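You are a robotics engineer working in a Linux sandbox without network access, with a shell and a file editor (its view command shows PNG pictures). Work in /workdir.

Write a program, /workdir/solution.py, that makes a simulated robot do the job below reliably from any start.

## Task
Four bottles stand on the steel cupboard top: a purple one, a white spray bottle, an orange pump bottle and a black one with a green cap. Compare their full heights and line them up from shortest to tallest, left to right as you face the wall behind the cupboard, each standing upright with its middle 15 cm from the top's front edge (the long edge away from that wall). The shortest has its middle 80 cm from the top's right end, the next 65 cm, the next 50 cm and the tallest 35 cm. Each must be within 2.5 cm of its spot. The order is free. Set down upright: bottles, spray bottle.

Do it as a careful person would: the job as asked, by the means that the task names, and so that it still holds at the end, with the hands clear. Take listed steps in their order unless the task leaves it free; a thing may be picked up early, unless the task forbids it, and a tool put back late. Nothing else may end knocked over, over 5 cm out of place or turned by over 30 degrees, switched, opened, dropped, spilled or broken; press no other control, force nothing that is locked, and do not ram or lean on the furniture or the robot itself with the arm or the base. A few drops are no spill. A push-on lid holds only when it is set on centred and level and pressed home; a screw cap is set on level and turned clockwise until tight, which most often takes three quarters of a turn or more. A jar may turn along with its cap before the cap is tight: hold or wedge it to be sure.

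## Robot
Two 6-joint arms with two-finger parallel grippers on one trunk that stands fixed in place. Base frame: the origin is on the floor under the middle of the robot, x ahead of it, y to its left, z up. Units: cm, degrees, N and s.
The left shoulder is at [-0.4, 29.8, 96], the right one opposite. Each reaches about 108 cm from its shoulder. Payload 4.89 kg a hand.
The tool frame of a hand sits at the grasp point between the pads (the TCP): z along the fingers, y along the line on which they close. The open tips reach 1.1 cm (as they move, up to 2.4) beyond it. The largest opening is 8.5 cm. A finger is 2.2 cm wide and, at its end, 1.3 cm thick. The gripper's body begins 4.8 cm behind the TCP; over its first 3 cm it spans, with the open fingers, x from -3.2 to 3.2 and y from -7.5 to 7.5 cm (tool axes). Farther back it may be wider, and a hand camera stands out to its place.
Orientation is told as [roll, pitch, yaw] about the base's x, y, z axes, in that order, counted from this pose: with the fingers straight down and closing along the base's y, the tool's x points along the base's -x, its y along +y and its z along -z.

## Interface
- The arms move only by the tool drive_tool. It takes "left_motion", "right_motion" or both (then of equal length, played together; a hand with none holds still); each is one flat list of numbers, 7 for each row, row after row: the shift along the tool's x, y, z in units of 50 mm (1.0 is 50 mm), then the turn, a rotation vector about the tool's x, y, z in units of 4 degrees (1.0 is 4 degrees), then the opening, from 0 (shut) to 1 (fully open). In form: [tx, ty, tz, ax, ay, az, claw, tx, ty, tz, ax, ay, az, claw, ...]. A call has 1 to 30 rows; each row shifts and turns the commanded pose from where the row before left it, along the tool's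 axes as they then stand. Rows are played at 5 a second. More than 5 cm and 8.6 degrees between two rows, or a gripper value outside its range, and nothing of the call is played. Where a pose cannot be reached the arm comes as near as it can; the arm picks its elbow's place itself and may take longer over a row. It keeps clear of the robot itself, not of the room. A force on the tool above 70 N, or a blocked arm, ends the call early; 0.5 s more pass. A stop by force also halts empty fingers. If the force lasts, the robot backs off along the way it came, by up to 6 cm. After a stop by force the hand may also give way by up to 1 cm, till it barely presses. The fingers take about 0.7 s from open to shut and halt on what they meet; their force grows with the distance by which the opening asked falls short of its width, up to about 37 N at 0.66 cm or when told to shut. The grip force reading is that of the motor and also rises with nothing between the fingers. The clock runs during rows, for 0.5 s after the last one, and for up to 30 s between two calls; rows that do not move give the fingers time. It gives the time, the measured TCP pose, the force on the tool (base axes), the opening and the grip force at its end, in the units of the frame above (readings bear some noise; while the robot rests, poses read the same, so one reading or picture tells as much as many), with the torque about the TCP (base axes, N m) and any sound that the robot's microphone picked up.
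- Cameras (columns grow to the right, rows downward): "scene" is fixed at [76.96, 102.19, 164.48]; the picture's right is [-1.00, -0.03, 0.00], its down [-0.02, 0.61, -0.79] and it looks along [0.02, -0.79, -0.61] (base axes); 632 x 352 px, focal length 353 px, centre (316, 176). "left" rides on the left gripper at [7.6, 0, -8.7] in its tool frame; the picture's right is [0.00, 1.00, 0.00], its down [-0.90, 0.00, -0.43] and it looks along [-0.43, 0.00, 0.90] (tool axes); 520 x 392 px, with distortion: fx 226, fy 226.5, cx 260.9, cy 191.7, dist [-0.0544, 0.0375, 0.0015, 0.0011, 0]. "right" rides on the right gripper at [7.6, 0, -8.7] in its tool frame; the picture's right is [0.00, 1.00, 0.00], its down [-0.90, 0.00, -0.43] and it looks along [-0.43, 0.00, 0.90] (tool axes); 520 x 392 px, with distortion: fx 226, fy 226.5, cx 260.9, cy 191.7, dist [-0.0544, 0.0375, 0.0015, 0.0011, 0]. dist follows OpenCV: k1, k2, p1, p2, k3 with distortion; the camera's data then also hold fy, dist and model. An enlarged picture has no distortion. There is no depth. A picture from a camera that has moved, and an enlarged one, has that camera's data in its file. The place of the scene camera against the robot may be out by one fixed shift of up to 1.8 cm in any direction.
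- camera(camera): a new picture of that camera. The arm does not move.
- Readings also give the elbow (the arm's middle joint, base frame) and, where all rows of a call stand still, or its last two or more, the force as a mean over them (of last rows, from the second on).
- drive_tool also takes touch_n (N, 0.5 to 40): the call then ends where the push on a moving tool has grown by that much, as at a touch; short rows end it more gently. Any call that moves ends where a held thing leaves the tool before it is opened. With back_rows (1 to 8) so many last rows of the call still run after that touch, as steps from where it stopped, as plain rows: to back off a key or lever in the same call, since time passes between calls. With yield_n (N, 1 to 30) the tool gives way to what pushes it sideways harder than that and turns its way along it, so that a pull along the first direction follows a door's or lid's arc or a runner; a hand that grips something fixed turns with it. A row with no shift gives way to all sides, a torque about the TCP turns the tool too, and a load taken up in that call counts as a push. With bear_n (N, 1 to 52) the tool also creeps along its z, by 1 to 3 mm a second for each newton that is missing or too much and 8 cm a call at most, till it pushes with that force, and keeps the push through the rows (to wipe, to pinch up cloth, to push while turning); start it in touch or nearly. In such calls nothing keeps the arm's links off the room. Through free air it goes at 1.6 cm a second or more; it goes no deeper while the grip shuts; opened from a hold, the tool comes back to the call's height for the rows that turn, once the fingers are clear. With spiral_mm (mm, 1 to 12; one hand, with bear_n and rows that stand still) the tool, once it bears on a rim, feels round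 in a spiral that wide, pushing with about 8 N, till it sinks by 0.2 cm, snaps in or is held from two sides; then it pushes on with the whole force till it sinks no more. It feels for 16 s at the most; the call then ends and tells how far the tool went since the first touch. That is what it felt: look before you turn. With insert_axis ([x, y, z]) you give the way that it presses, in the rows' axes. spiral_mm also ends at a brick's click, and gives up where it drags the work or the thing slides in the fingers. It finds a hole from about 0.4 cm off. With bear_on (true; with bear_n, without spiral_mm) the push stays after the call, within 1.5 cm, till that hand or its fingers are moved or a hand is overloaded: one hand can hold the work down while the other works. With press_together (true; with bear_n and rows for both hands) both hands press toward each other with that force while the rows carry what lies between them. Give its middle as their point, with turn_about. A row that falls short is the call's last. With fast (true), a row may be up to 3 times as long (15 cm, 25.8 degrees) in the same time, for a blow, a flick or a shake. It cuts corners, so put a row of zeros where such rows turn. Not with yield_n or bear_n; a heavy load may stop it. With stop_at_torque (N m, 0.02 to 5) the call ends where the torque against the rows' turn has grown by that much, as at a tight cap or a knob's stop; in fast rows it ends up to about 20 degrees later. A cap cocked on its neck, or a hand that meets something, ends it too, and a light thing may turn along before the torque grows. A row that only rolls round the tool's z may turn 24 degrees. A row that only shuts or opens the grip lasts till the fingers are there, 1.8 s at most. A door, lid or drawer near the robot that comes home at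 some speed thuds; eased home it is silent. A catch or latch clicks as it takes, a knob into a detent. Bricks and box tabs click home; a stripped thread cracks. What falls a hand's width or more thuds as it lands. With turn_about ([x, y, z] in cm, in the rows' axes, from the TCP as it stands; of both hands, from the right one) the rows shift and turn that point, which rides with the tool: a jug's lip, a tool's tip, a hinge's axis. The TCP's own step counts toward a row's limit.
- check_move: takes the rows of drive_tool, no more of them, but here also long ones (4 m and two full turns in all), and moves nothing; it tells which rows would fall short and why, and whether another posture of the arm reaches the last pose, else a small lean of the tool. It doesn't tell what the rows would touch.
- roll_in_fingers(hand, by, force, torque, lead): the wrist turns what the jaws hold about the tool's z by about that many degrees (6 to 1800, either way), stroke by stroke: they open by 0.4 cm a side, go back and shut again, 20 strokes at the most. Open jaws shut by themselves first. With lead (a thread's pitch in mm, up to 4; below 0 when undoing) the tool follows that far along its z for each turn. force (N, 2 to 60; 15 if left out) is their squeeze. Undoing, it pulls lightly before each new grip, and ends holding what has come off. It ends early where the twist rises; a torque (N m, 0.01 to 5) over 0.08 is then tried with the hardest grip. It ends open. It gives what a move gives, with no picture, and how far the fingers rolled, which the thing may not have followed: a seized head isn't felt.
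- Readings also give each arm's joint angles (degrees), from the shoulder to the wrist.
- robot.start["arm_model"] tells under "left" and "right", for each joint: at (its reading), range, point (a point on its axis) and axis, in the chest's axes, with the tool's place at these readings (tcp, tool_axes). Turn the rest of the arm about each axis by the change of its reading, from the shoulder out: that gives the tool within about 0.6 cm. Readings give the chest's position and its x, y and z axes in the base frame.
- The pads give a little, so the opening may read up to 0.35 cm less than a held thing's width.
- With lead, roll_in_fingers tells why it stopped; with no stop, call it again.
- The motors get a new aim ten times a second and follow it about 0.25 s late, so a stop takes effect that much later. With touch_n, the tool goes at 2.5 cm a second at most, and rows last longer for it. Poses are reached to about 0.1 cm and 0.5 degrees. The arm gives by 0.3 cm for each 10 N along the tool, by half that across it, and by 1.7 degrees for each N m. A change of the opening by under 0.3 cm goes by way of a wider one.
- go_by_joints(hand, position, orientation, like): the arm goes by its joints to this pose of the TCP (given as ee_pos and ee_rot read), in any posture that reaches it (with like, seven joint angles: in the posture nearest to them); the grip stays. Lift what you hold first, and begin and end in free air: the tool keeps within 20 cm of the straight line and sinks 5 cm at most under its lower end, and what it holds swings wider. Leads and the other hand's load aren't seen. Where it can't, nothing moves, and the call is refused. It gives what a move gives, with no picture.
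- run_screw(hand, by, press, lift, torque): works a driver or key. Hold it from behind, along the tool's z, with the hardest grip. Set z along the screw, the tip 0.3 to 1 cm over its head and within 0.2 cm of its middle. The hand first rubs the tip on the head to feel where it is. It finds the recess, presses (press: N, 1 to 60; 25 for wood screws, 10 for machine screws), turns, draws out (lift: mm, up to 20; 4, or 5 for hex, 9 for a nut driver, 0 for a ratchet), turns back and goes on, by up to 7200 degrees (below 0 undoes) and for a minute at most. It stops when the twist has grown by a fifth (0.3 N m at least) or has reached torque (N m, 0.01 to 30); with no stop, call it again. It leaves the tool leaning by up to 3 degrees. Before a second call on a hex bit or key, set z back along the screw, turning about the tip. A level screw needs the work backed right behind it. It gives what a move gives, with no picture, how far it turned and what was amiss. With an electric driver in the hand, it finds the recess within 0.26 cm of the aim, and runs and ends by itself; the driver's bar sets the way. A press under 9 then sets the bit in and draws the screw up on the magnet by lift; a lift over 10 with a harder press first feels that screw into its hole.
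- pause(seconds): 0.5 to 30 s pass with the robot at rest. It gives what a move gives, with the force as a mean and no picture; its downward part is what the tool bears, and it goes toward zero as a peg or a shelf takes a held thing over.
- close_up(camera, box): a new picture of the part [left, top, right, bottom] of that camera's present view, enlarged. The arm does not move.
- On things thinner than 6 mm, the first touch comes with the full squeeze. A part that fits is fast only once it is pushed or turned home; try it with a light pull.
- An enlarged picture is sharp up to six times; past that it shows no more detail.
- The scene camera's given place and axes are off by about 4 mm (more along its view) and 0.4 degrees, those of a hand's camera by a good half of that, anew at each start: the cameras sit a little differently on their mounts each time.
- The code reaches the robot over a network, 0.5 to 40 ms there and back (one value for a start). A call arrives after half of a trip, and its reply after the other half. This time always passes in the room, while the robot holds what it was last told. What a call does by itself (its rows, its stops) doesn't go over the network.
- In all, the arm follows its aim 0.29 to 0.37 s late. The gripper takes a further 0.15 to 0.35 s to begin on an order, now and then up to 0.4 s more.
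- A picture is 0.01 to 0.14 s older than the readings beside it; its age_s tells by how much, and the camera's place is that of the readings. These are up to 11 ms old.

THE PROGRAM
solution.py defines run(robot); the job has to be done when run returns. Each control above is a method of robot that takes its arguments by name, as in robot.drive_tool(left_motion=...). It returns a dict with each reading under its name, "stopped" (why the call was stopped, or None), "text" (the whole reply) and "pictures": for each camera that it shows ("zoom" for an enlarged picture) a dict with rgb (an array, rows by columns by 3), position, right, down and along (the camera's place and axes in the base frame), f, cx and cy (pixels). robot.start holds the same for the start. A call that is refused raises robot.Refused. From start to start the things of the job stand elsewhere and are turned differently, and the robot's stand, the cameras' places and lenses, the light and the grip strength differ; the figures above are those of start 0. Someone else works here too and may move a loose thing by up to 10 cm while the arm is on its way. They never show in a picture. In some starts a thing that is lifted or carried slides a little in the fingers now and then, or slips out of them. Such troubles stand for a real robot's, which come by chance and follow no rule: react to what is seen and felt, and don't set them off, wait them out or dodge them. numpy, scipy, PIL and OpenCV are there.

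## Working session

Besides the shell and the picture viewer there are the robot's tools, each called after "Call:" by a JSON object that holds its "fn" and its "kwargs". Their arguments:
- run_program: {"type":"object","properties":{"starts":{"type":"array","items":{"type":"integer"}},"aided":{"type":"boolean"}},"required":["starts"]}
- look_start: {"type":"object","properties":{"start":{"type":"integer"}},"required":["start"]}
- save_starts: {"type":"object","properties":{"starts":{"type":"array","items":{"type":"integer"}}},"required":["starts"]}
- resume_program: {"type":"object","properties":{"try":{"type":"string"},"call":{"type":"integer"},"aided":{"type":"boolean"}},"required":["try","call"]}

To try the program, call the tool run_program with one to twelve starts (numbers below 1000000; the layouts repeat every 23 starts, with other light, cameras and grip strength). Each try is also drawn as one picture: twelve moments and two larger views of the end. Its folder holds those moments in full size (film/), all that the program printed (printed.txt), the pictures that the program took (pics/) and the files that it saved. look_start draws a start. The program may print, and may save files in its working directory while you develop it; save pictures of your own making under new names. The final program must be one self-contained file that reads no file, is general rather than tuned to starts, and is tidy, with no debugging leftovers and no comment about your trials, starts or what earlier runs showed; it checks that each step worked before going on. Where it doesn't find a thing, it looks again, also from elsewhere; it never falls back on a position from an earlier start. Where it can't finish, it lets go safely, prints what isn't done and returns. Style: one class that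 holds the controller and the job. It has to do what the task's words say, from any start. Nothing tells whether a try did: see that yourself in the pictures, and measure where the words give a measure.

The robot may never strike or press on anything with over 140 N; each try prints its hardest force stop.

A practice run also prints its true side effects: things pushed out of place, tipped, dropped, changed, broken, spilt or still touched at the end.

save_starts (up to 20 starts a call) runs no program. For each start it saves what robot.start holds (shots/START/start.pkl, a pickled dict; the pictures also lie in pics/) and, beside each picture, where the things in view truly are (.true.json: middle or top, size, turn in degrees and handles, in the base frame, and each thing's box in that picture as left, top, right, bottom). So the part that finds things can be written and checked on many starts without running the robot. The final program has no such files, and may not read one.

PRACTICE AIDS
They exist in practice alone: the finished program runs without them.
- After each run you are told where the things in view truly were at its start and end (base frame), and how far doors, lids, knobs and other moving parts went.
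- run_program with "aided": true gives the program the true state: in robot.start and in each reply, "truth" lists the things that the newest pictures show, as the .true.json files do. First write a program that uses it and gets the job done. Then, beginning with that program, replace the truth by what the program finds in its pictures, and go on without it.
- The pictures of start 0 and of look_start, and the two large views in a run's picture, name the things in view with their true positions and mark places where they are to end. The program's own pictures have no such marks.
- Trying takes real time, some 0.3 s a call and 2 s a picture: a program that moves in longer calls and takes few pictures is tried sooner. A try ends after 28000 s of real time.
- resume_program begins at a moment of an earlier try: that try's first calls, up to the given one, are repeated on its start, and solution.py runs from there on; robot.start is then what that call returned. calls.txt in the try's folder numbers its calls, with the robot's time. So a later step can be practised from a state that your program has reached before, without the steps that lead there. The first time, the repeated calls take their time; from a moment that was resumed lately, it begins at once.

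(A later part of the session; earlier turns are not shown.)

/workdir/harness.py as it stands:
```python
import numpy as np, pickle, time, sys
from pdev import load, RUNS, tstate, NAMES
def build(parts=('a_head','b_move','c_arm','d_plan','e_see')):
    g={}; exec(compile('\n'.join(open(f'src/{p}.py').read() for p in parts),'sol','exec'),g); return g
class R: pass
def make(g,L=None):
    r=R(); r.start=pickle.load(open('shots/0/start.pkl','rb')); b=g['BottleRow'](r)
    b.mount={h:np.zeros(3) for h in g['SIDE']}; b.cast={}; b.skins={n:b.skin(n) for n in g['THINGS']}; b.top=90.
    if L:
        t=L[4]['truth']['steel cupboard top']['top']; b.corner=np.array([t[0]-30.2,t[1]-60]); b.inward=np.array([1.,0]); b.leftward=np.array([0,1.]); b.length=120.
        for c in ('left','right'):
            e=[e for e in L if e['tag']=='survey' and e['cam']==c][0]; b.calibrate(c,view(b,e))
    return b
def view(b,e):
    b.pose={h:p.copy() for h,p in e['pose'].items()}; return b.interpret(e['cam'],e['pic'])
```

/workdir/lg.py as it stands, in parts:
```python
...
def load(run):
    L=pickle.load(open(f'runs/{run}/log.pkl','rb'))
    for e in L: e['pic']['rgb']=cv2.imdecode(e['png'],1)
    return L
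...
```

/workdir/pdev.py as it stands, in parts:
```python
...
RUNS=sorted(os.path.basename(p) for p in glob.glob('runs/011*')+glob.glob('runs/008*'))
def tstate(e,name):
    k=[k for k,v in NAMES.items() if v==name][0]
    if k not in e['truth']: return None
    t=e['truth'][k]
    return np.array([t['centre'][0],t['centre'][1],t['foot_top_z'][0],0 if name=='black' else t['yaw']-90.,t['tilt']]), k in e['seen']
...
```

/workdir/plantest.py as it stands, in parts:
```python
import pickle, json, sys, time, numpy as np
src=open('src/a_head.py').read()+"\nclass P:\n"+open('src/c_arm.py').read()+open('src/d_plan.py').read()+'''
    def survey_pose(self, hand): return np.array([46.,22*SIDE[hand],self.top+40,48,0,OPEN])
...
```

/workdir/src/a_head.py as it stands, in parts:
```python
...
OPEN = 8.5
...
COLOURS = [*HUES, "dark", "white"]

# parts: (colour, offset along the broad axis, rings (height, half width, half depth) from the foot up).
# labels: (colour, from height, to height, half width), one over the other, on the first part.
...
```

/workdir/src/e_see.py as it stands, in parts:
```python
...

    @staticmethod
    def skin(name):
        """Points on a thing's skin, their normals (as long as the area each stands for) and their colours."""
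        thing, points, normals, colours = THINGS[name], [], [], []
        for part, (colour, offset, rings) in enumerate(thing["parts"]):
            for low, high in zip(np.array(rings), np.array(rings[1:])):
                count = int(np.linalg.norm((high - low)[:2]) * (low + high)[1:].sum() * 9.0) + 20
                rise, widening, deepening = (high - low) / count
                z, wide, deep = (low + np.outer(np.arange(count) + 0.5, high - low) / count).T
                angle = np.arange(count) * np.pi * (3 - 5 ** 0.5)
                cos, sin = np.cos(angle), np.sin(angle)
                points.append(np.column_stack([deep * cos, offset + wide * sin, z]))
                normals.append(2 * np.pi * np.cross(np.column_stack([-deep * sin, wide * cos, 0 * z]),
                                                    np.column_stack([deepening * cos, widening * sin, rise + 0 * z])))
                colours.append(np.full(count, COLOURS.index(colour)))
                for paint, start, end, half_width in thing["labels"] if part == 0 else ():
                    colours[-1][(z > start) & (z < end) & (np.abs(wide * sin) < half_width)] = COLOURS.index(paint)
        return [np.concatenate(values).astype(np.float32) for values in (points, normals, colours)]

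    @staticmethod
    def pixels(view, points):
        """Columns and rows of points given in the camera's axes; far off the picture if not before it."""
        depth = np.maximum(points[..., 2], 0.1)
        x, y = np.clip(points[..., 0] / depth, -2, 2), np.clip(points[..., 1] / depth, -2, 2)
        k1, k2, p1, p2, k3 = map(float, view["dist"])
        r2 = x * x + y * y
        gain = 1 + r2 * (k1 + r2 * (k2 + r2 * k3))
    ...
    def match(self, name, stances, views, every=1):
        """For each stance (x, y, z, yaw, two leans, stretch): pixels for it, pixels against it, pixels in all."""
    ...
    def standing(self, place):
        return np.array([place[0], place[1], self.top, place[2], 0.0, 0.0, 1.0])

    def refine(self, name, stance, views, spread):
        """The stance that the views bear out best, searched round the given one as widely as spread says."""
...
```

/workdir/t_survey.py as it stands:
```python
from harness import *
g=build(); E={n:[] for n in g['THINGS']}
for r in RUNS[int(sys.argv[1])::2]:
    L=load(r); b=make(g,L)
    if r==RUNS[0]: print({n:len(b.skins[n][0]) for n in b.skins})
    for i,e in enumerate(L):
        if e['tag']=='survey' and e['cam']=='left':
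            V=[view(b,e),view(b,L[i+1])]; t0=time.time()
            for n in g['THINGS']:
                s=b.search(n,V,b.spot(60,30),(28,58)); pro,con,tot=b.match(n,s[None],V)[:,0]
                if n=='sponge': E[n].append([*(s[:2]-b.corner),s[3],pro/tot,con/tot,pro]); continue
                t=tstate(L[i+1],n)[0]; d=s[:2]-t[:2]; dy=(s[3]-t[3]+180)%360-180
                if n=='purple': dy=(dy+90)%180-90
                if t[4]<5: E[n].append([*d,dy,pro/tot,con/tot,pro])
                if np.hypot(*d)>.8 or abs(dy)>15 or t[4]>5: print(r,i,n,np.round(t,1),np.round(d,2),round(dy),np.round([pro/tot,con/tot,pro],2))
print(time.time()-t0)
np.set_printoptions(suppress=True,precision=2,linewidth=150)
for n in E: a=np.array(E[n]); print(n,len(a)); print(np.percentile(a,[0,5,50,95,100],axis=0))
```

```bash
cd /workdir && free -g | head -2 && cat > fitshape.py <<'E'
from harness import *
import copy
name=sys.argv[1]
src='\n'.join(open(f'src/{p}.py').read() for p in ('a_head','b_move','c_arm','d_plan','e_see')).replace('* 9.0) + 20','* 20.0) + 60')
g={}; exec(src,g); rng=np.random.default_rng(1); D=[]
for r in RUNS:
    L=load(r); b=make(g,L); c=[]
    for e in L:
        if e['cam']=='scene': continue
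        t=tstate(e,name); tag=e['tag'].split(':')
        if t is None or not t[1] or t[0][4]>1 or abs(t[0][2]-90)>.05: continue
        own=len(tag)>1 and tag[1]==name
        if own and tag[0] in('in1','in2','in3','out'): c.append((3 if tag[0]!='in3' or name!='spray' else .01,e,t[0]))
        elif not own and tag[0] in('survey','edge1','in1','out'): c.append((.3,e,t[0]))
    p=np.array([x[0] for x in c]); 
    for i in rng.choice(len(c),7,replace=False,p=p/p.sum()):
        _,e,t=c[i]; v=view(b,e); s=np.array([[t[0],t[1],90,t[3],0,0,1.]]); pro,con,tot=b.match(name,s,[v])[:,0]
        if tot>1200 and pro/tot>(.3 if name=='black' else .55): D.append((v,s,tot**-.5))
print(len(D),'views')
th=g['THINGS'][name]
th['parts']=[[c,o,[list(map(float,r)) for r in rings]] for c,o,rings in th['parts']]; th['labels']=[list(l) for l in th['labels']]
def score():
    b.skins[name]=b.skin(name); return sum(w*(lambda m:m[0,0]-m[1,0])(b.match(name,s,[v])) for v,s,w in D)/len(D)
P=[]  # groups of (container,index)
for k,part in enumerate(th['parts']):
    rings=part[2]
    if part[1]: P.append([(part,1)])
    for z in sorted({r[0] for r in rings}):
        if z>0 and (k>0 or z==rings[-1][0]): P.append([(r,0) for pp in th['parts'] if pp[1]==part[1] for r in pp[2] if r[0]==z])
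    for r in rings:
        if r[1]==0: continue
        P+= [[(r,1),(r,2)]] if r[1]==r[2] else [[(r,1)],[(r,2)]]
for l in th['labels']: P+=[[(l,1)],[(l,2)]]+([[(l,3)]] if name!='black' else [])
best=score(); print(best)
for step in (.25,.15,.15,.1):
    for grp in P:
        for sg in (1,-1):
            ok=False
            for it in range(3):
                for c,i in grp: c[i]+=sg*step
                s=score() if all(c[i]>0 or isinstance(c[0],str) for c,i in grp) else -1e9
                if s>best+.004: best=s; ok=True
                else:
                    for c,i in grp: c[i]-=sg*step
                    break
            if ok: break
    print(step,best,flush=True)
for c,o,rings in th['parts']: print((c,round(o,2),[tuple(round(v,2) for v in r) for r in rings]))
print([(l[0],*[round(v,2) for v in l[1:]]) for l in th['labels']])
E
export OMP_NUM_THREADS=1; time ( (python fitshape.py spray >/tmp/o0 2>&1; python fitshape.py black >/tmp/o2 2>&1 )& python fitshape.py pump > /tmp/o1 2>&1;  python fitshape.py purple > /tmp/o3 2>&1; wait); cat /tmp/o0 /tmp/o1 /tmp/o2 /tmp/o3
```

```text
               total        used        free      shared  buff/cache   available
Mem:               3           0           3           0           0           3
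123 views
64.0115055587217
0.25 67.23579040214179
0.15 67.91126323038696
0.15 68.53118165626283
0.1 68.64654380010236
('white', 0.0, [(0.0, 4.75, 4.1), (0.5, 4.8, 1.25), (9.5, 5.2, 3.5), (12.0, 4.5, 2.8), (14.0, 3.25, 2.05), (16.0, 2.3, 1.25), (18.0, 1.4, 0.6), (18.5, 1.2, 1.2), (20.65, 1.15, 1.15)])
('green', 0.0, [(20.65, 1.5, 1.5), (22.3, 1.7, 1.7), (22.3, 0.75, 0.75), (23.65, 1.25, 1.25)])
('white', -0.5, [(23.55, 4.15, 1.15), (26.65, 3.95, 1.3), (26.65, 0.0, 0.0)])
('green', -5.0, [(25.05, 0.6, 0.55), (26.4, 0.6, 0.8), (26.4, 0.0, 0.0)])
('green', -3.95, [(20.15, 0.15, 0.85), (23.9, 0.55, 0.6)])
[('green', 1.75, 8.55, 4.1), ('white', 1.2, 7.8, 4.15)]
115 views
54.25393276514628
0.25 57.67958565200291
0.15 60.483367727294514
0.15 61.45397877756782
0.1 61.76564486581196
('orange', 0.0, [(0.0, 3.85, 2.8), (0.4, 3.75, 2.35), (7.0, 3.9, 3.1), (8.0, 3.5, 2.65), (9.0, 2.85, 1.55), (10.0, 1.7, 1.45), (10.6, 1.2, 1.2), (11.7, 1.3, 1.3)])
('white', 0.0, [(11.7, 1.3, 1.3), (13.65, 1.0, 1.0), (11.35, 1.05, 1.05), (16.65, 0.65, 0.65)])
('white', -1.4, [(15.4, 2.5, 1.4), (16.5, 2.3, 0.5), (16.5, 0.0, 0.0)])
[('white', 1.1, 6.1, 3.45)]
122 views
33.58310945067612
0.25 36.007007462287156
0.15 36.19815018894218
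0.15 36.397584434451886
0.1 36.634875080770314
('dark', 0.0, [(0.0, 3.5, 3.5), (0.5, 3.5, 3.5), (12.0, 3.55, 3.55), (13.0, 3.25, 3.25), (14.0, 2.85, 2.85), (15.0, 2.15, 2.15), (16.0, 1.4, 1.4), (17.0, 1.0, 1.0), (15.35, 1.3, 1.3)])
('green', 0.0, [(15.35, 1.4, 1.4), (19.3, 1.55, 1.55), (19.3, 0.0, 0.0)])
[('lime', 4.4, 11.25, 3.8)]
122 views
75.97613557859653
0.25 77.57362740446504
0.15 77.74347052865427
0.15 77.76004124038785
0.1 77.86403755767031
('purple', 0.0, [(0.0, 3.95, 2.5), (1.0, 3.8, 3.0), (3.0, 3.65, 2.35), (9.0, 3.65, 2.85), (17.5, 4.15, 2.35), (18.4, 3.45, 2.4), (19.2, 2.1, 1.65), (19.8, 1.8, 1.8)])
('wood', 0.0, [(19.8, 1.78, 1.78), (23.1, 1.55, 1.55), (23.1, 0.0, 0.0)])
[('white', 3.8, 14.5, 2.8)]
real	2m29.509s
user	4m10.065s
sys	0m9.463s
```

```bash
cd /workdir && cat > ov.py <<'E'
from harness import *
import cv2
col=[(255,0,255),(120,180,220),(0,100,255),(0,255,160),(0,255,0),(255,120,0),(255,200,0)]
def outline(b,v,name,s,k=3,pad=12,size=440):
    """crop with the outline of each colour of the model"""
    from scipy.spatial.transform import Rotation
    P,N,C=b.skins[name]; R=Rotation.from_euler('zxy',s[3:6],degrees=True).as_matrix(); W=(P*[1,1,s[6]])@R.T+s[:3]
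    f=((v['position']-W)*(N@R.T)).sum(1)>0; u,w=b.pixels(v,(W-v['position'])@v['axes'].T)
    ok=f&(u>0)&(u<519)&(w>0)&(w<391)
    if not ok.any(): return np.zeros((size,size,3),np.uint8)
    h=max(np.ptp(u[ok]),np.ptp(w[ok]))/2+pad; cu=(u[ok].max()+u[ok].min())/2; cw=(w[ok].max()+w[ok].min())/2; k=size/2/h
    A=np.array([[-k,0,size/2+k*cu],[0,-k,size/2+k*cw]]); im=cv2.warpAffine(v['rgb'][:,:,::-1].copy(),A,(size,size),flags=cv2.INTER_CUBIC); im=np.clip(im*1.3,0,255).astype(np.uint8)
    for a,c,cc in zip(u[ok],w[ok],C[ok]): p=A@[a,c,1]; im[int(np.clip(p[1]+.5,0,size-1)),int(np.clip(p[0]+.5,0,size-1))]=col[int(cc)]
    return im
def grid(ims,cols,fn):
    while len(ims)%cols: ims.append(ims[0]*0)
    cv2.imwrite(fn,np.vstack([np.hstack(ims[i:i+cols]) for i in range(0,len(ims),cols)]))
E
cat > /tmp/a.py <<'E'
import sys; sys.path.insert(0,'/workdir')
from ov import *
g=build(); ims=[]
for r in ('011_start12','011_start14'):
    L=load(r); b=make(g,L)
    for n,tags in (('spray',['in1:spray','in2:spray','out:spray']),):
        for e in [[e for e in L if e['tag']==t][0] for t in tags]+[L[-1]]:
            t=tstate(e,n)[0]; ims.append(outline(b,view(b,e),n,np.array([*t[:2],90,t[3],0,0,1]),size=480))
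for e in L:
    if len(ims)<12 and e['tag'] in('in1:black','in2:black','in2:purple','in2:pump'):
        n=e['tag'][4:]; t=tstate(e,n)[0]; ims.append(outline(b,view(b,e),n,np.array([*t[:2],90,t[3],0,0,1]),size=480))
grid(ims,4,'v/c.png')
E
python /tmp/a.py
```

```text
(no output)
```

View /workdir/v/c.png

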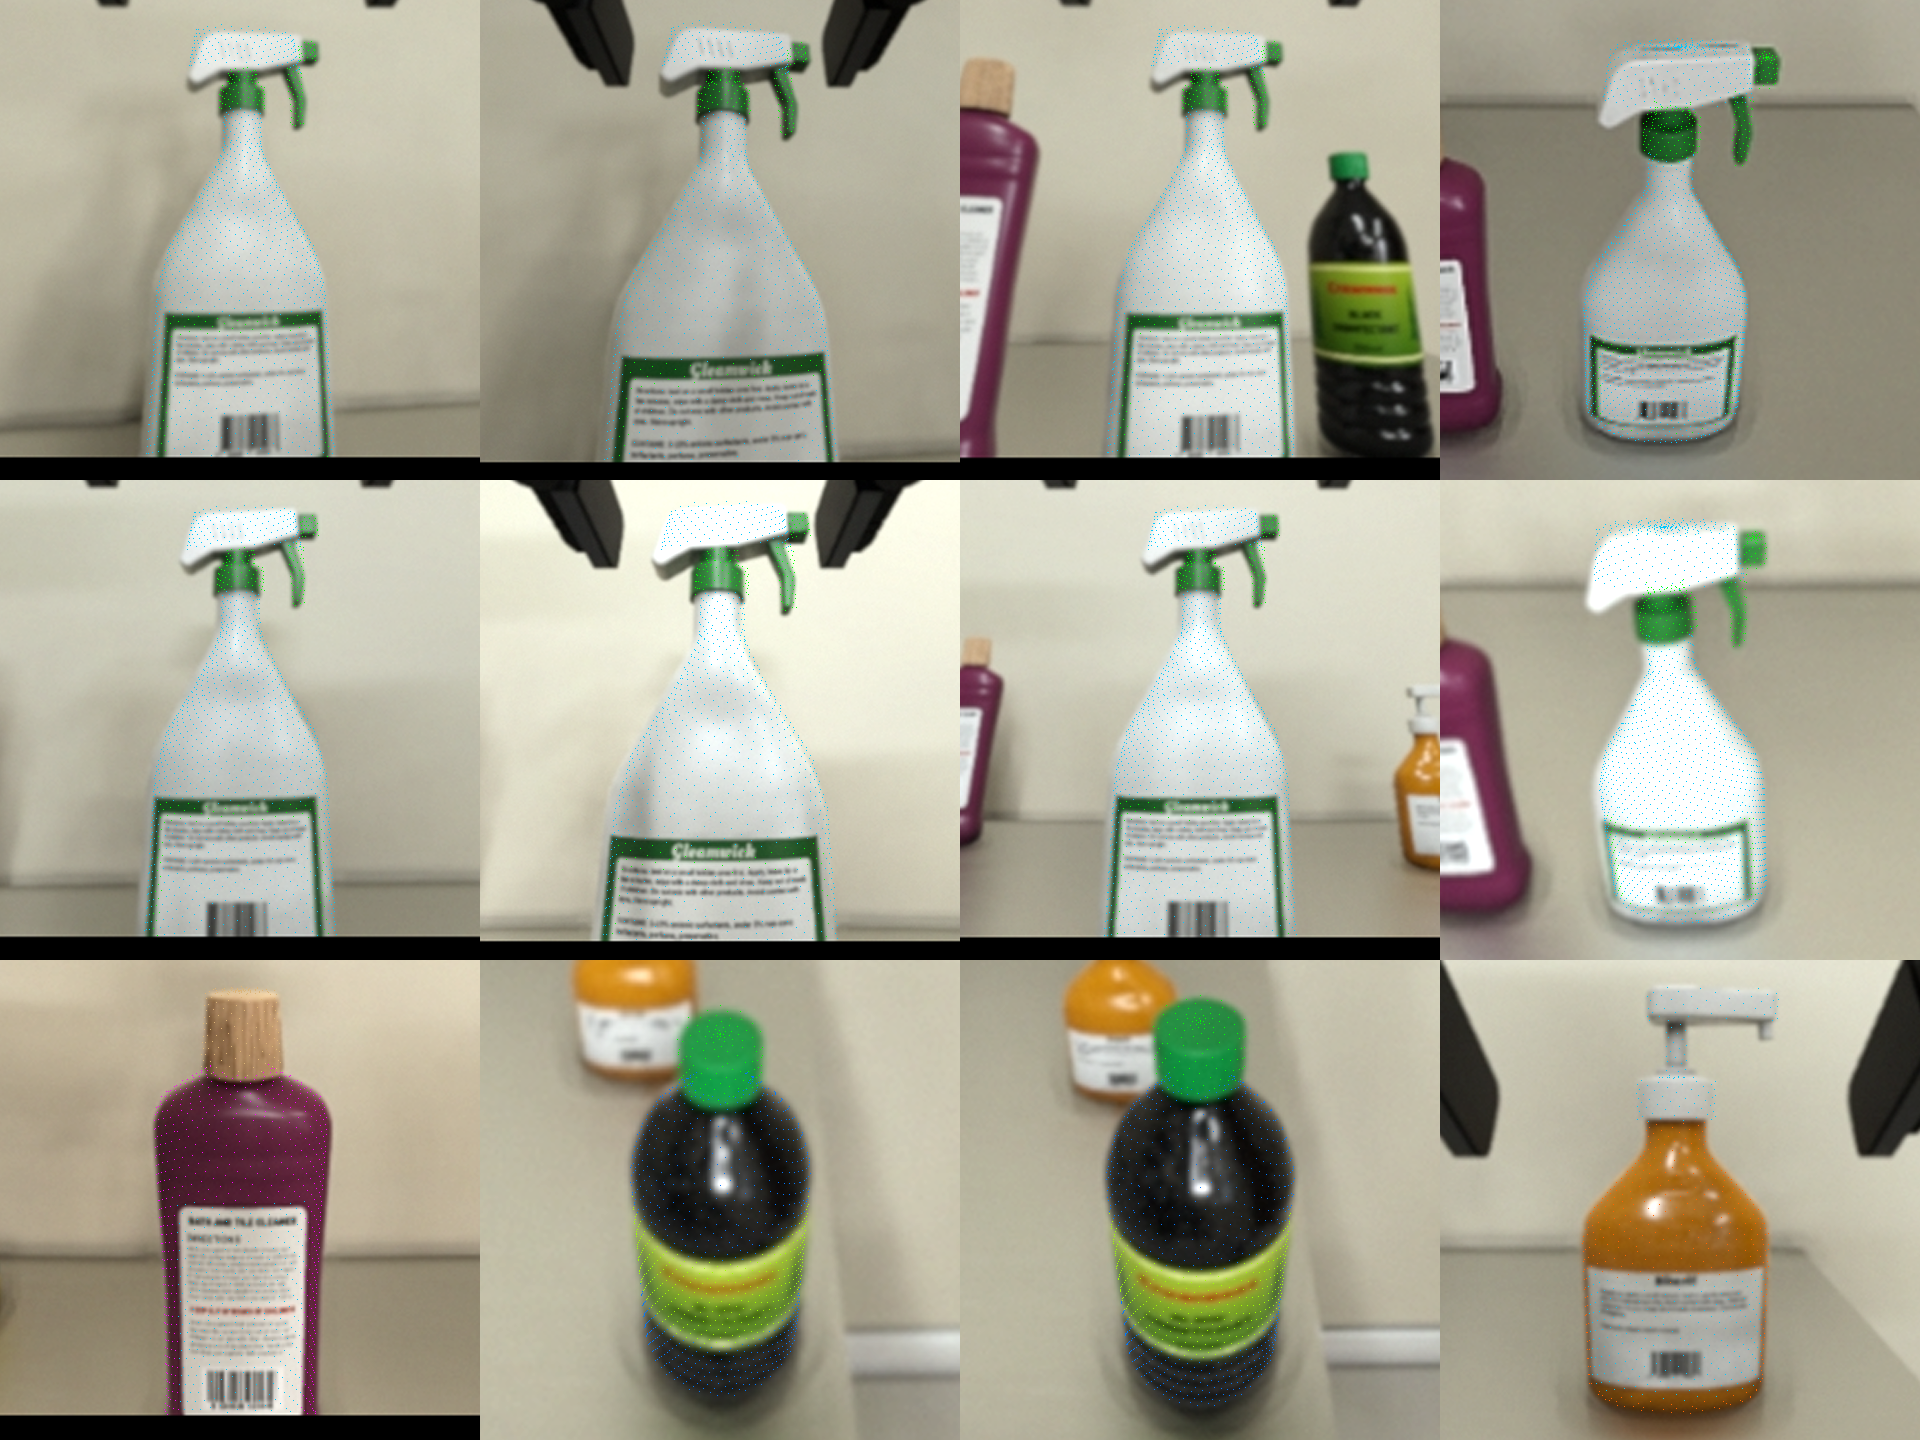

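```bash
cd /workdir && python - <<'E'
s=open('src/e_see.py').read()
a=s.index('    @staticmethod\n    def skin'); b=s.index('    @staticmethod\n    def pixels')
s=s[:a]+'''    @staticmethod
    def skin(name):
        """Points on a thing's skin, their normals (as long as the area each stands for) and their colours."""
        def outline(angles, power):
            circle = np.column_stack([np.cos(angles), np.sin(angles)])
            return circle / np.linalg.norm(circle, power, axis=1, keepdims=True)

        thing, points, normals, colours = THINGS[name], [], [], []
        for part, (colour, offset, power, rings) in enumerate(thing["parts"]):
            for low, high in zip(np.array(rings), np.array(rings[1:])):
                count = int(9.0 * np.linalg.norm((high - low)[[0, 2]]) * (low + high)[1:].sum()) + 20
                step = (high - low) / count
                ring = low + np.outer(np.arange(count) + 0.5, step)
                angles = np.arange(count) * np.pi * (3 - 5 ** 0.5)
                rim = outline(angles, power)
                around = (outline(angles + 1e-4, power) - rim) * ring[:, 1:] * 2e4 * np.pi
                points.append(np.column_stack([rim * ring[:, 1:] + [0.0, offset], ring[:, 0]]))
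                normals.append(np.cross(np.column_stack([around, np.zeros(count)]),
                                        np.column_stack([rim * step[1:], np.full(count, step[0])])))
                colours.append(np.full(count, COLOURS.index(colour)))
                for paint, start, end, half_width in thing["labels"] if part == 0 else ():
                    _, y, z = points[-1].T
                    colours[-1][(z > start) & (z < end) & (np.abs(y) < half_width)] = COLOURS.index(paint)
        return [np.concatenate(values).astype(np.float32) for values in (points, normals, colours)]

'''+s[b:]
open('src/e_see.py','w').write(s)
s=open('src/a_head.py').read()
a=s.index('# parts:')
s=s[:a]+'''# parts: (colour, offset along the broad axis, squareness, rings (height, half depth, half width) from the foot up).
# labels: (colour, from height, to height, half width), one over the other, on the first part.
# hull: upright prisms (height, from, to, radius) round a stretch of the broad axis, for keeping clear.
# grips: tilt of the hand -> height of the TCP.  width: between the shut fingers.
# gap, dip: opening on the way in, and how much lower the fingers pass (under a trigger).
# nozzle: the angles between hand and nozzle at which the bottle can be gripped.
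THINGS = {
    "purple": dict(
        parts=[("purple", 0.0, 2.6, [(0, 2.1, 3.7), (1, 2.25, 3.95), (3, 2.1, 3.65), (9, 2.1, 3.65), (17.5, 2.25, 3.95),
                                     (18.4, 2.15, 3.7), (19.2, 1.8, 2.6), (19.9, 1.3, 1.3)]),
               ("wood", 0.0, 2.0, [(19.9, 1.78, 1.78), (23.3, 1.55, 1.55), (23.3, 0, 0)])],
        labels=[("white", 3.8, 14.5, 2.85)],
        hull=[(19.5, -1.8, 1.8, 2.3), (23.4, 0.0, 0.0, 1.8)],
        grips={32: 21.5, 45: 21.8, 58: 22.1, 20: 21.3}, width=3.5, gap=7.5, dip=0.0, nozzle=(0, 180)),
    "black": dict(
        parts=[("dark", 0.0, 2.0, [(0, 3.4, 3.4), (0.5, 3.7, 3.7), (12, 3.7, 3.7), (13, 3.5, 3.5), (14, 3.15, 3.15),
                                   (15, 2.5, 2.5), (16, 1.65, 1.65), (17, 1.1, 1.1), (17.4, 1.1, 1.1)]),
               ("green", 0.0, 2.0, [(17.4, 1.55, 1.55), (19.4, 1.55, 1.55), (19.4, 0, 0)])],
        labels=[("lime", 4.9, 11.0, 3.8)],
        hull=[(15.5, 0.0, 0.0, 3.7), (19.5, 0.0, 0.0, 2.0)],
        grips={32: 18.3, 45: 18.6, 58: 18.9, 20: 18.1}, width=3.1, gap=7.5, dip=0.0, nozzle=(0, 180)),
    "spray": dict(
        parts=[("white", 0.0, 2.6, [(0, 2.7, 4.9), (0.5, 2.9, 5.2), (9.5, 2.9, 5.2), (12, 2.7, 4.6), (14, 2.2, 3.4),
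                                    (16, 1.7, 2.3), (18, 1.35, 1.4), (18.5, 1.3, 1.3), (20.8, 1.3, 1.3)]),
               ("green", 0.0, 2.0, [(20.8, 1.6, 1.6), (22.7, 1.6, 1.6), (22.7, 1.0, 1.0), (23.9, 1.0, 1.0)]),
               ("white", -0.6, 4.0, [(24, 1.2, 3.9), (26.8, 1.2, 3.5), (26.8, 0, 0)]),
               ("white", 2.9, 4.0, [(23, 1.0, 0.8), (24, 1.2, 1.0)]),
               ("green", -5.0, 4.0, [(24.8, 0.7, 0.6), (26.4, 0.7, 0.6), (26.4, 0, 0)]),
               ("green", -3.95, 2.0, [(19.8, 0.6, 0.4), (24.4, 0.6, 0.55)])],
        labels=[("green", 1.0, 8.3, 4.6), ("white", 1.2, 7.4, 4.15)],
        hull=[(14.5, -2.4, 2.4, 2.9), (27.1, -4.2, 2.6, 1.6)],
        grips={3: 18.8, 12: 18.9, 22: 19.1}, width=2.8, gap=6.4, dip=1.1, nozzle=(59, 106)),
    "pump": dict(
        parts=[("orange", 0.0, 2.6, [(0, 2.3, 3.6), (0.4, 2.5, 3.9), (7, 2.5, 3.9), (8, 2.3, 3.5), (9, 1.9, 2.6),
                                     (10, 1.45, 1.6), (10.6, 1.2, 1.2), (11.6, 1.2, 1.2)]),
               ("white", 0.0, 2.0, [(11.6, 1.55, 1.55), (13.2, 1.55, 1.55), (13.3, 0.4, 0.4), (15.3, 0.4, 0.4)]),
               ("white", -1.4, 3.0, [(15.3, 0.8, 2.5), (16.5, 0.8, 2.5), (16.5, 0, 0)])],
        labels=[("white", 0.7, 5.7, 3.6)],
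        hull=[(9.5, -1.4, 1.4, 2.6), (16.6, -2.8, 0.0, 1.6)],
        grips={38: 5.0}, width=7.8, gap=OPEN, dip=0.0, nozzle=(55, 125)),
    "sponge": dict(
        parts=[("orange", 0.0, 6.0, [(0, 5.5, 3.5), (2.2, 5.5, 3.5)]),
               ("green", 0.0, 6.0, [(2.2, 5.5, 3.5), (3, 5.5, 3.5), (3, 0, 0)])],
        labels=[],
        hull=[(3.5, 0.0, 0.0, 6.5)]),
}
BOTTLES = [name for name, thing in THINGS.items() if "grips" in thing]


'''
open('src/a_head.py','w').write(s)
s=open('fitshape.py').read()
a=s.index("th=g['THINGS']")
s=s[:a].replace("'* 9.0) + 20','* 20.0) + 60'","'int(9.0 *','int(20.0 *'")+'''
th=g['THINGS'][name]; base=copy.deepcopy(th)
x=dict(power=base['parts'][0][2],depth=0.,width=0.)
for i,l in enumerate(base['labels']): x.update({f'l{i}a':l[1],f'l{i}b':l[2],f'l{i}w':l[3]})
def score():
    c,o,p,rings=base['parts'][0]; R=np.array(rings,float); big=np.clip((R[:,2]-1.5)/(R[:,2].max()-1.5),0,1)
    R[:,1]+=x['depth']*big; R[:,2]+=(x['depth'] if name=='black' else x['width'])*big
    th['parts'][0]=(c,o,x['power'],R); th['labels']=[(l[0],x[f'l{i}a'],x[f'l{i}b'],x[f'l{i}w']) for i,l in enumerate(base['labels'])]
    b.skins[name]=b.skin(name); return sum(w*(lambda m:m[0,0]-m[1,0])(b.match(name,s,[v])) for v,s,w in D)/len(D)
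best=score(); print(best)
for step in (.2,.1,.1,.05):
    for k in x:
        if name=='black' and k in('power','width','l0w'): continue
        for sg in (1,-1):
            ok=False
            for it in range(4):
                d=sg*step*(2 if k=='power' else 1); x[k]+=d; s=score()
                if s>best+.004: best=s; ok=True
                else: x[k]-=d; break
            if ok: break
print(name,best,{k:round(v,2) for k,v in x.items()})
'''
open('fitshape.py','w').write(s)
E
export OMP_NUM_THREADS=1; time ( (python fitshape.py spray >/tmp/o0 2>&1; python fitshape.py black >/tmp/o2 2>&1 )& python fitshape.py pump > /tmp/o1 2>&1;  python fitshape.py purple > /tmp/o3 2>&1; wait); cat /tmp/o0 /tmp/o1 /tmp/o2 /tmp/o3
```

```text
123 views
63.63096362898541
spray 66.53144378368306 {'power': 2.6, 'depth': 0.0, 'width': -0.2, 'l0a': 1.8, 'l0b': 8.5, 'l0w': 4.25, 'l1a': 1.2, 'l1b': 7.85, 'l1w': 4.35}
114 views
53.746025300257294
pump 56.55521782877192 {'power': 2.9, 'depth': 0.1, 'width': -0.15, 'l0a': 1.35, 'l0b': 6.0, 'l0w': 3.45}
122 views
33.5681338858118
black 35.384516358338246 {'power': 2.0, 'depth': -0.2, 'width': 0.0, 'l0a': 4.3, 'l0b': 11.25, 'l0w': 3.8}
123 views
75.75164959413374
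purple 76.16044227085214 {'power': 3.0, 'depth': 0.15, 'width': -0.1, 'l0a': 3.75, 'l0b': 14.5, 'l0w': 2.75}
real	1m17.525s
user	2m15.149s
sys	0m9.271s
```

```bash
cd /workdir && python - <<'E'
s=open('src/a_head.py').read()
s=s.replace('("purple", 0.0, 2.6, [(0, 2.1, 3.7), (1, 2.25, 3.95), (3, 2.1, 3.65), (9, 2.1, 3.65), (17.5, 2.25, 3.95),','("purple", 0.0, 3.0, [(0, 2.2, 3.7), (1, 2.3, 3.9), (3, 2.2, 3.6), (9, 2.2, 3.6), (17.5, 2.3, 3.9),')
s=s.replace('("white", 3.8, 14.5, 2.85)','("white", 3.8, 14.5, 2.8)')
s=s.replace('("lime", 4.9, 11.0, 3.8)','("lime", 4.6, 11.15, 3.8)')
s=s.replace('(0.5, 2.9, 5.2), (9.5, 2.9, 5.2), (12, 2.7, 4.6), (14, 2.2, 3.4)','(0.5, 2.9, 5.1), (9.5, 2.9, 5.1), (12, 2.7, 4.5), (14, 2.2, 3.3)')
s=s.replace('("green", 1.0, 8.3, 4.6), ("white", 1.2, 7.4, 4.15)','("green", 1.2, 8.45, 4.55), ("white", 1.3, 7.6, 4.2)')
s=s.replace('("orange", 0.0, 2.6, [(0, 2.3, 3.6), (0.4, 2.5, 3.9), (7, 2.5, 3.9)','("orange", 0.0, 2.9, [(0, 2.3, 3.6), (0.4, 2.5, 3.85), (7, 2.5, 3.85)')
s=s.replace('("white", 0.7, 5.7, 3.6)','("white", 1.15, 5.95, 3.5)')
open('src/a_head.py','w').write(s)
s=open('src/e_see.py').read()
s+='''
    def account_for(self, name, stance, views):
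        """Take the pixels that a thing explains out of the evidence for the others."""
        points, _, colours = self.skins[name]
        points = Rotation.from_euler("zxy", stance[3:6], degrees=True).apply(points) + stance[:3]
        for view in views:
            seen = (points - view["position"]) @ view["axes"].T
            for colour, layer in enumerate(np.split(view["maps"], len(COLOURS))):
                chosen = seen[(colours == colour) & (seen[:, 2] > 0.5 * np.linalg.norm(seen, axis=1))]
                if len(chosen) > 2:
                    rim = cv2.convexHull(np.int32(np.column_stack(self.pixels(view, chosen)) + 2.5))
                    covered = cv2.dilate(cv2.fillConvexPoly(np.zeros(layer.shape, np.uint8), rim, 1), None) > 0
                    layer[covered] = np.minimum(layer[covered], 0)
'''
open('src/e_see.py','w').write(s)
s=open('t_survey.py').read()
s=s.replace("[:,0]\n","[:,0]; b.account_for(n,s,V)\n").replace("np.hypot(*d)>.8 or abs(dy)>15","np.hypot(*d)>1.2 or abs(dy)>15").replace("g=build();","np.set_printoptions(suppress=True); g=build();")
open('t_survey.py','w').write(s)
E
cat > t_near.py <<'E'
from harness import *
import collections
np.set_printoptions(suppress=True,precision=2,linewidth=170)
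g=build(); E=collections.defaultdict(list); rng=np.random.default_rng(0)
for r in RUNS[int(sys.argv[1])::2]:
    L=load(r); b=make(g,L)
    for i,e in enumerate(L):
        tag,_,n=e['tag'].partition(':')
        if tag not in('in1','in2','in3','in4','out','open') or (r[:3]=='008' and n in('pump','spray')): continue
        t=tstate(e,n)[0]
        if t[4]>1: continue
        v=view(b,e); s0=b.standing((t[0]+rng.normal()*.5,t[1]+rng.normal()*.5,t[3]+rng.normal()*6))
        s=b.refine(n,s0,[v],(.7,.7,0,0 if n=='black' else 8,0,0,0)); pro,con,tot=b.match(n,s[None],[v])[:,0]
        y=np.radians(e['pose'][e['cam']][4]); d=s[:2]-t[:2]
        E[n,tag].append([d@[np.cos(y),np.sin(y)],d@[-np.sin(y),np.cos(y)],0 if n=='black' else s[3]-t[3],pro/tot,con/tot])
pickle.dump(dict(E),open(f'/tmp/near{sys.argv[1]}.pkl','wb'))
E
cat > t_near2.py <<'E'
import pickle,numpy as np
np.set_printoptions(suppress=True,precision=2,linewidth=170)
A,B=[pickle.load(open(f'/tmp/near{i}.pkl','rb')) for i in (0,1)]
for k in sorted(A):
    a=np.array(A[k]+B[k]); print(k,len(a),'mean',a.mean(0),'sd',a.std(0)[:3],'maxabs',np.abs(a).max(0)[:3],'minpro %.2f maxcon %.2f'%(a[:,3].min(),a[:,4].max()))
E
export OMP_NUM_THREADS=1; time (python t_survey.py 0 > /tmp/o0 2>&1 & python t_survey.py 1 > /tmp/o1 2>&1; wait); cat /tmp/o0 /tmp/o1; time (python t_near.py 0 & python t_near.py 1; wait); python t_near2.py
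```

```text
{'purple': 2617, 'black': 2507, 'spray': 3529, 'pump': 1761, 'sponge': 828}
008_start0 38 spray [ 69.1 -25.1  90.    0.    0. ] [-0.79 -0.19] 19 [   0.69    0.09 6432.49]
008_start0 58 spray [ 69.1 -25.1  90.    0.    0. ] [-0.74 -0.1 ] 18 [   0.7     0.09 6422.6 ]
008_start0 91 spray [ 69.1 -25.1  90.    0.    0. ] [-0.73 -0.12] 18 [   0.71    0.09 6541.11]
008_start16 4 purple [103.   36.2  90.    0.    0. ] [-0.55 -0.7 ] 25 [   0.46    0.09 1480.95]
008_start16 22 purple [103.   36.2  90.    0.    0. ] [-0.42 -0.67] 25 [   0.46    0.09 1486.4 ]
008_start16 56 spray [ 70.2 -25.6  90.    9.    0. ] [-0.74 -0.07] 16 [   0.71    0.07 6286.99]
008_start2 27 pump [77.6 24.4 89.7  2.  90. ] [-4.1 -0.5] -71 [   0.26    0.17 1040.11]
011_start13 39 spray [103.3  27.7  90.    0.    0. ] [-1.19  0.2 ] -6 [   0.73    0.06 2968.2 ]
011_start13 89 spray [ 69.1 -24.8  90.   -1.    0. ] [-0.6   0.14] 17 [   0.74    0.06 6866.38]
011_start2 58 spray [ 68.9 -20.2  90.   -1.    0. ] [-0.79  0.06] 16 [   0.78    0.04 8860.16]
011_start2 96 spray [ 68.9 -20.2  90.   -1.    0. ] [-0.8   0.02] 16 [   0.78    0.04 8878.66]
1.7979168891906738
purple 49
[[  -0.62   -0.7    -4.52    0.46    0.02 1480.95]
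 [  -0.59   -0.58   -3.79    0.63    0.02 2209.5 ]
 [  -0.16   -0.18   -0.36    0.83    0.03 4431.9 ]
 [   0.3     0.12    1.09    0.87    0.06 7767.19]
 [   0.43    0.15   24.71    0.87    0.09 7834.91]]
black 49
[[  -0.59   -0.58    0.      0.22    0.03  633.88]
 [  -0.43   -0.29    0.      0.26    0.03  709.81]
 [  -0.13   -0.13    0.      0.43    0.05 1306.56]
 [   0.27    0.2     0.      0.47    0.1  3317.26]
 [   0.31    0.44    0.      0.47    0.21 3451.2 ]]
spray 49
[[  -1.19   -0.21   -5.74    0.53    0.03 2228.42]
 [  -1.02   -0.15   -4.88    0.53    0.04 2518.32]
 [  -0.53    0.04    1.89    0.75    0.05 5409.16]
 [  -0.09    0.23   17.24    0.8     0.1  9237.03]
 [  -0.01    0.3    19.14    0.8     0.12 9376.67]]
pump 48
[[  -0.47   -0.38   -5.85    0.54    0.04  947.68]
 [  -0.44   -0.34   -4.58    0.57    0.05 1129.61]
 [  -0.17   -0.16   -2.63    0.69    0.06 3036.11]
 [   0.06    0.08    3.17    0.72    0.08 3873.41]
 [   0.12    0.11    4.96    0.73    0.09 3948.73]]
sponge 49
[[  45.04   92.65 -172.56    0.21    0.07  243.51]
 [  45.25   92.84 -172.22    0.31    0.09  313.14]
 [  51.39   98.85    9.95    0.45    0.14  430.46]
 [  53.7   113.5    15.29    0.5     0.21  560.96]
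 [  53.77  113.53   17.52    0.52    0.21  573.38]]
008_start9 80 spray [ 74.1 -25.2  90.   -6.    0. ] [-0.97  0.06] 17 [   0.74    0.06 6903.29]
008_start9 100 spray [ 74.1 -25.2  90.   -6.    0. ] [-0.87  0.04] 15 [   0.73    0.07 6952.28]
011_start12 48 spray [ 69.2 -25.   90.    0.    0. ] [-1.02  0.  ] 17 [   0.74    0.06 6908.67]
011_start12 66 spray [ 69.2 -25.   90.    0.    0. ] [-1.07  0.  ] 18 [   0.76    0.05 6904.18]
011_start12 88 spray [ 69.2 -25.   90.    0.    0. ] [-1.06 -0.01] 19 [   0.75    0.05 6685.63]
011_start14 22 pump [ 90.3 -38.5  90.    0.    0. ] [-0.53  0.01] 16 [  0.28   0.1  690.09]
011_start14 40 pump [ 90.3 -38.5  90.    0.    0. ] [-0.62  0.05] 16 [  0.28   0.1  688.61]
011_start14 66 pump [ 90.3 -38.5  90.    0.    0. ] [-0.62  0.02] 16 [  0.28   0.1  695.56]
011_start16 4 purple [103.   36.2  90.    0.    0. ] [-0.55 -0.76] 24 [   0.46    0.09 1498.66]
011_start16 24 purple [103.   36.2  90.    0.    0. ] [-0.43 -0.73] 26 [   0.46    0.09 1479.74]
011_start3 4 spray [103.6  -4.5  90.    0.    0. ] [-0.53  0.2 ] 18 [   0.49    0.1  1826.93]
011_start3 31 spray [103.6  -4.5  90.    0.    0. ] [-0.51  0.21] 17 [   0.49    0.11 1821.54]
011_start3 61 spray [103.6  -4.5  90.    0.    0. ] [-0.53  0.18] 17 [   0.49    0.1  1824.23]
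011_start3 103 spray [105.2  -3.4  89.5   7.   39. ] [-3.3  -0.26] -177 [   0.62    0.2  2436.23]
1.6600055694580078
purple 52
[[  -0.55   -0.76   -3.29    0.46    0.02 1479.74]
 [  -0.48   -0.27   -2.79    0.59    0.02 2058.01]
 [  -0.21   -0.11   -0.47    0.85    0.03 5347.05]
 [   0.07    0.06    3.17    0.86    0.07 7609.95]
 [   0.42    0.11   25.99    0.86    0.09 7940.84]]
black 52
[[  -0.77   -0.27    0.      0.23    0.02  735.38]
 [  -0.56   -0.22    0.      0.33    0.02  960.53]
 [  -0.08   -0.01    0.      0.45    0.05 1692.06]
 [   0.16    0.16    0.      0.49    0.09 3327.13]
 [   0.26    0.21    0.      0.5     0.1  3389.77]]
spray 51
[[   -1.07    -0.21    -3.01     0.49     0.04  1821.54]
 [   -0.99    -0.1     -2.83     0.51     0.04  2184.  ]
 [   -0.42     0.13     1.41     0.74     0.06  6873.95]
 [   -0.06     0.25    17.57     0.8      0.1  11901.72]
 [    0.01     0.29    18.96     0.8      0.11 14332.78]]
pump 52
[[  -0.62   -0.35   -8.62    0.28    0.04  688.61]
 [  -0.61   -0.31   -3.84    0.32    0.05  755.63]
 [  -0.28   -0.08   -2.23    0.68    0.07 2844.63]
 [  -0.01    0.09   10.47    0.74    0.1  3825.37]
 [   0.01    0.12   15.95    0.75    0.11 3870.8 ]]
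sponge 52
[[  44.27   84.89 -173.53    0.28    0.12  272.01]
 [  44.43   84.94 -172.14    0.37    0.12  343.37]
 [  51.13  105.22   11.05    0.48    0.14  505.2 ]
 [  51.88  115.52   14.42    0.55    0.18  714.41]
 [  52.    115.59   18.58    0.55    0.19  724.88]]
('black', 'in1') 21 mean [ 0.04 -0.05  0.    0.46  0.04] sd [0.21 0.09 0.  ] maxabs [0.5  0.24 0.  ] minpro 0.36 maxcon 0.09
('black', 'in2') 21 mean [ 0.12 -0.03  0.    0.5   0.03] sd [0.17 0.08 0.  ] maxabs [0.48 0.22 0.  ] minpro 0.38 maxcon 0.07
('black', 'in3') 21 mean [ 0.14 -0.02  0.    0.51  0.02] sd [0.18 0.07 0.  ] maxabs [0.58 0.17 0.  ] minpro 0.38 maxcon 0.06
('black', 'in4') 12 mean [ 0.06 -0.02  0.    0.48  0.03] sd [0.06 0.05 0.  ] maxabs [0.19 0.13 0.  ] minpro 0.39 maxcon 0.06
('black', 'open') 21 mean [ 0.12 -0.04  0.    0.49  0.02] sd [0.14 0.06 0.  ] maxabs [0.4  0.17 0.  ] minpro 0.39 maxcon 0.07
('black', 'out') 21 mean [ 0.1  -0.06  0.    0.45  0.04] sd [0.2  0.11 0.  ] maxabs [0.47 0.28 0.  ] minpro 0.33 maxcon 0.11
('pump', 'in1') 12 mean [ 0.01 -0.08  0.64  0.78  0.04] sd [0.14 0.11 2.85] maxabs [0.3  0.32 5.2 ] minpro 0.72 maxcon 0.07
('pump', 'in2') 12 mean [ 0.06 -0.06 -1.43  0.79  0.05] sd [0.07 0.09 3.45] maxabs [0.19 0.25 6.39] minpro 0.62 maxcon 0.10
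('pump', 'in3') 12 mean [ 0.04 -0.05  2.45  0.69  0.07] sd [0.11 0.07 5.31] maxabs [ 0.19  0.19 15.33] minpro 0.42 maxcon 0.27
('pump', 'in4') 12 mean [ 0.26 -0.11  3.73  0.48  0.11] sd [ 0.17  0.19 10.18] maxabs [ 0.51  0.37 21.29] minpro 0.23 maxcon 0.34
('pump', 'open') 12 mean [1.26 0.21 1.44 0.51 0.1 ] sd [3.25 1.29 7.07] maxabs [12.04  4.48 22.05] minpro 0.24 maxcon 0.24
('pump', 'out') 12 mean [ 0.04 -0.13  0.19  0.79  0.04] sd [0.13 0.11 2.7 ] maxabs [0.33 0.33 4.72] minpro 0.76 maxcon 0.06
('purple', 'in1') 19 mean [-0.13 -0.06  0.26  0.86  0.02] sd [0.11 0.09 1.11] maxabs [0.32 0.2  2.11] minpro 0.72 maxcon 0.04
('purple', 'in2') 19 mean [-0.1  -0.04 -0.07  0.88  0.02] sd [0.09 0.09 1.5 ] maxabs [0.27 0.16 4.06] minpro 0.75 maxcon 0.04
('purple', 'in3') 19 mean [-0.07 -0.02  0.44  0.9   0.02] sd [0.08 0.08 1.94] maxabs [0.23 0.15 4.29] minpro 0.83 maxcon 0.04
('purple', 'in4') 12 mean [-0.05 -0.02  0.07  0.9   0.02] sd [0.08 0.08 1.9 ] maxabs [0.18 0.12 3.8 ] minpro 0.83 maxcon 0.08
('purple', 'open') 19 mean [-0.06 -0.02  1.46  0.9   0.03] sd [0.08 0.08 2.86] maxabs [0.22 0.15 5.31] minpro 0.67 maxcon 0.11
('purple', 'out') 19 mean [-0.12 -0.07  0.21  0.86  0.02] sd [0.1  0.11 0.75] maxabs [0.3  0.27 1.46] minpro 0.82 maxcon 0.02
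('spray', 'in1') 13 mean [ 0.39  0.12 -3.72  0.85  0.03] sd [0.17 0.16 2.39] maxabs [0.7  0.33 7.44] minpro 0.81 maxcon 0.05
('spray', 'in2') 13 mean [ 0.23  0.16 -1.4   0.85  0.03] sd [0.1  0.16 2.05] maxabs [0.43 0.35 5.47] minpro 0.72 maxcon 0.06
('spray', 'in3') 13 mean [ 0.28  0.13 -1.02  0.75  0.07] sd [0.15 0.16 3.1 ] maxabs [0.56 0.35 5.88] minpro 0.42 maxcon 0.26
('spray', 'in4') 13 mean [ 0.74 -0.38  1.77  0.61  0.13] sd [ 0.91  1.14 19.93] maxabs [ 3.76  4.15 62.85] minpro 0.12 maxcon 0.35
('spray', 'open') 12 mean [ 1.34 -0.83 -8.73  0.58  0.14] sd [ 3.06  2.25 29.77] maxabs [ 11.29   8.02 101.06] minpro 0.14 maxcon 0.51
('spray', 'out') 12 mean [ 0.2   0.11 -1.58  0.87  0.02] sd [0.19 0.15 1.97] maxabs [0.7  0.34 5.76] minpro 0.84 maxcon 0.05
real	2m17.481s
user	4m23.860s
sys	0m2.406s

real	0m40.927s
user	1m17.902s
sys	0m1.431s
```

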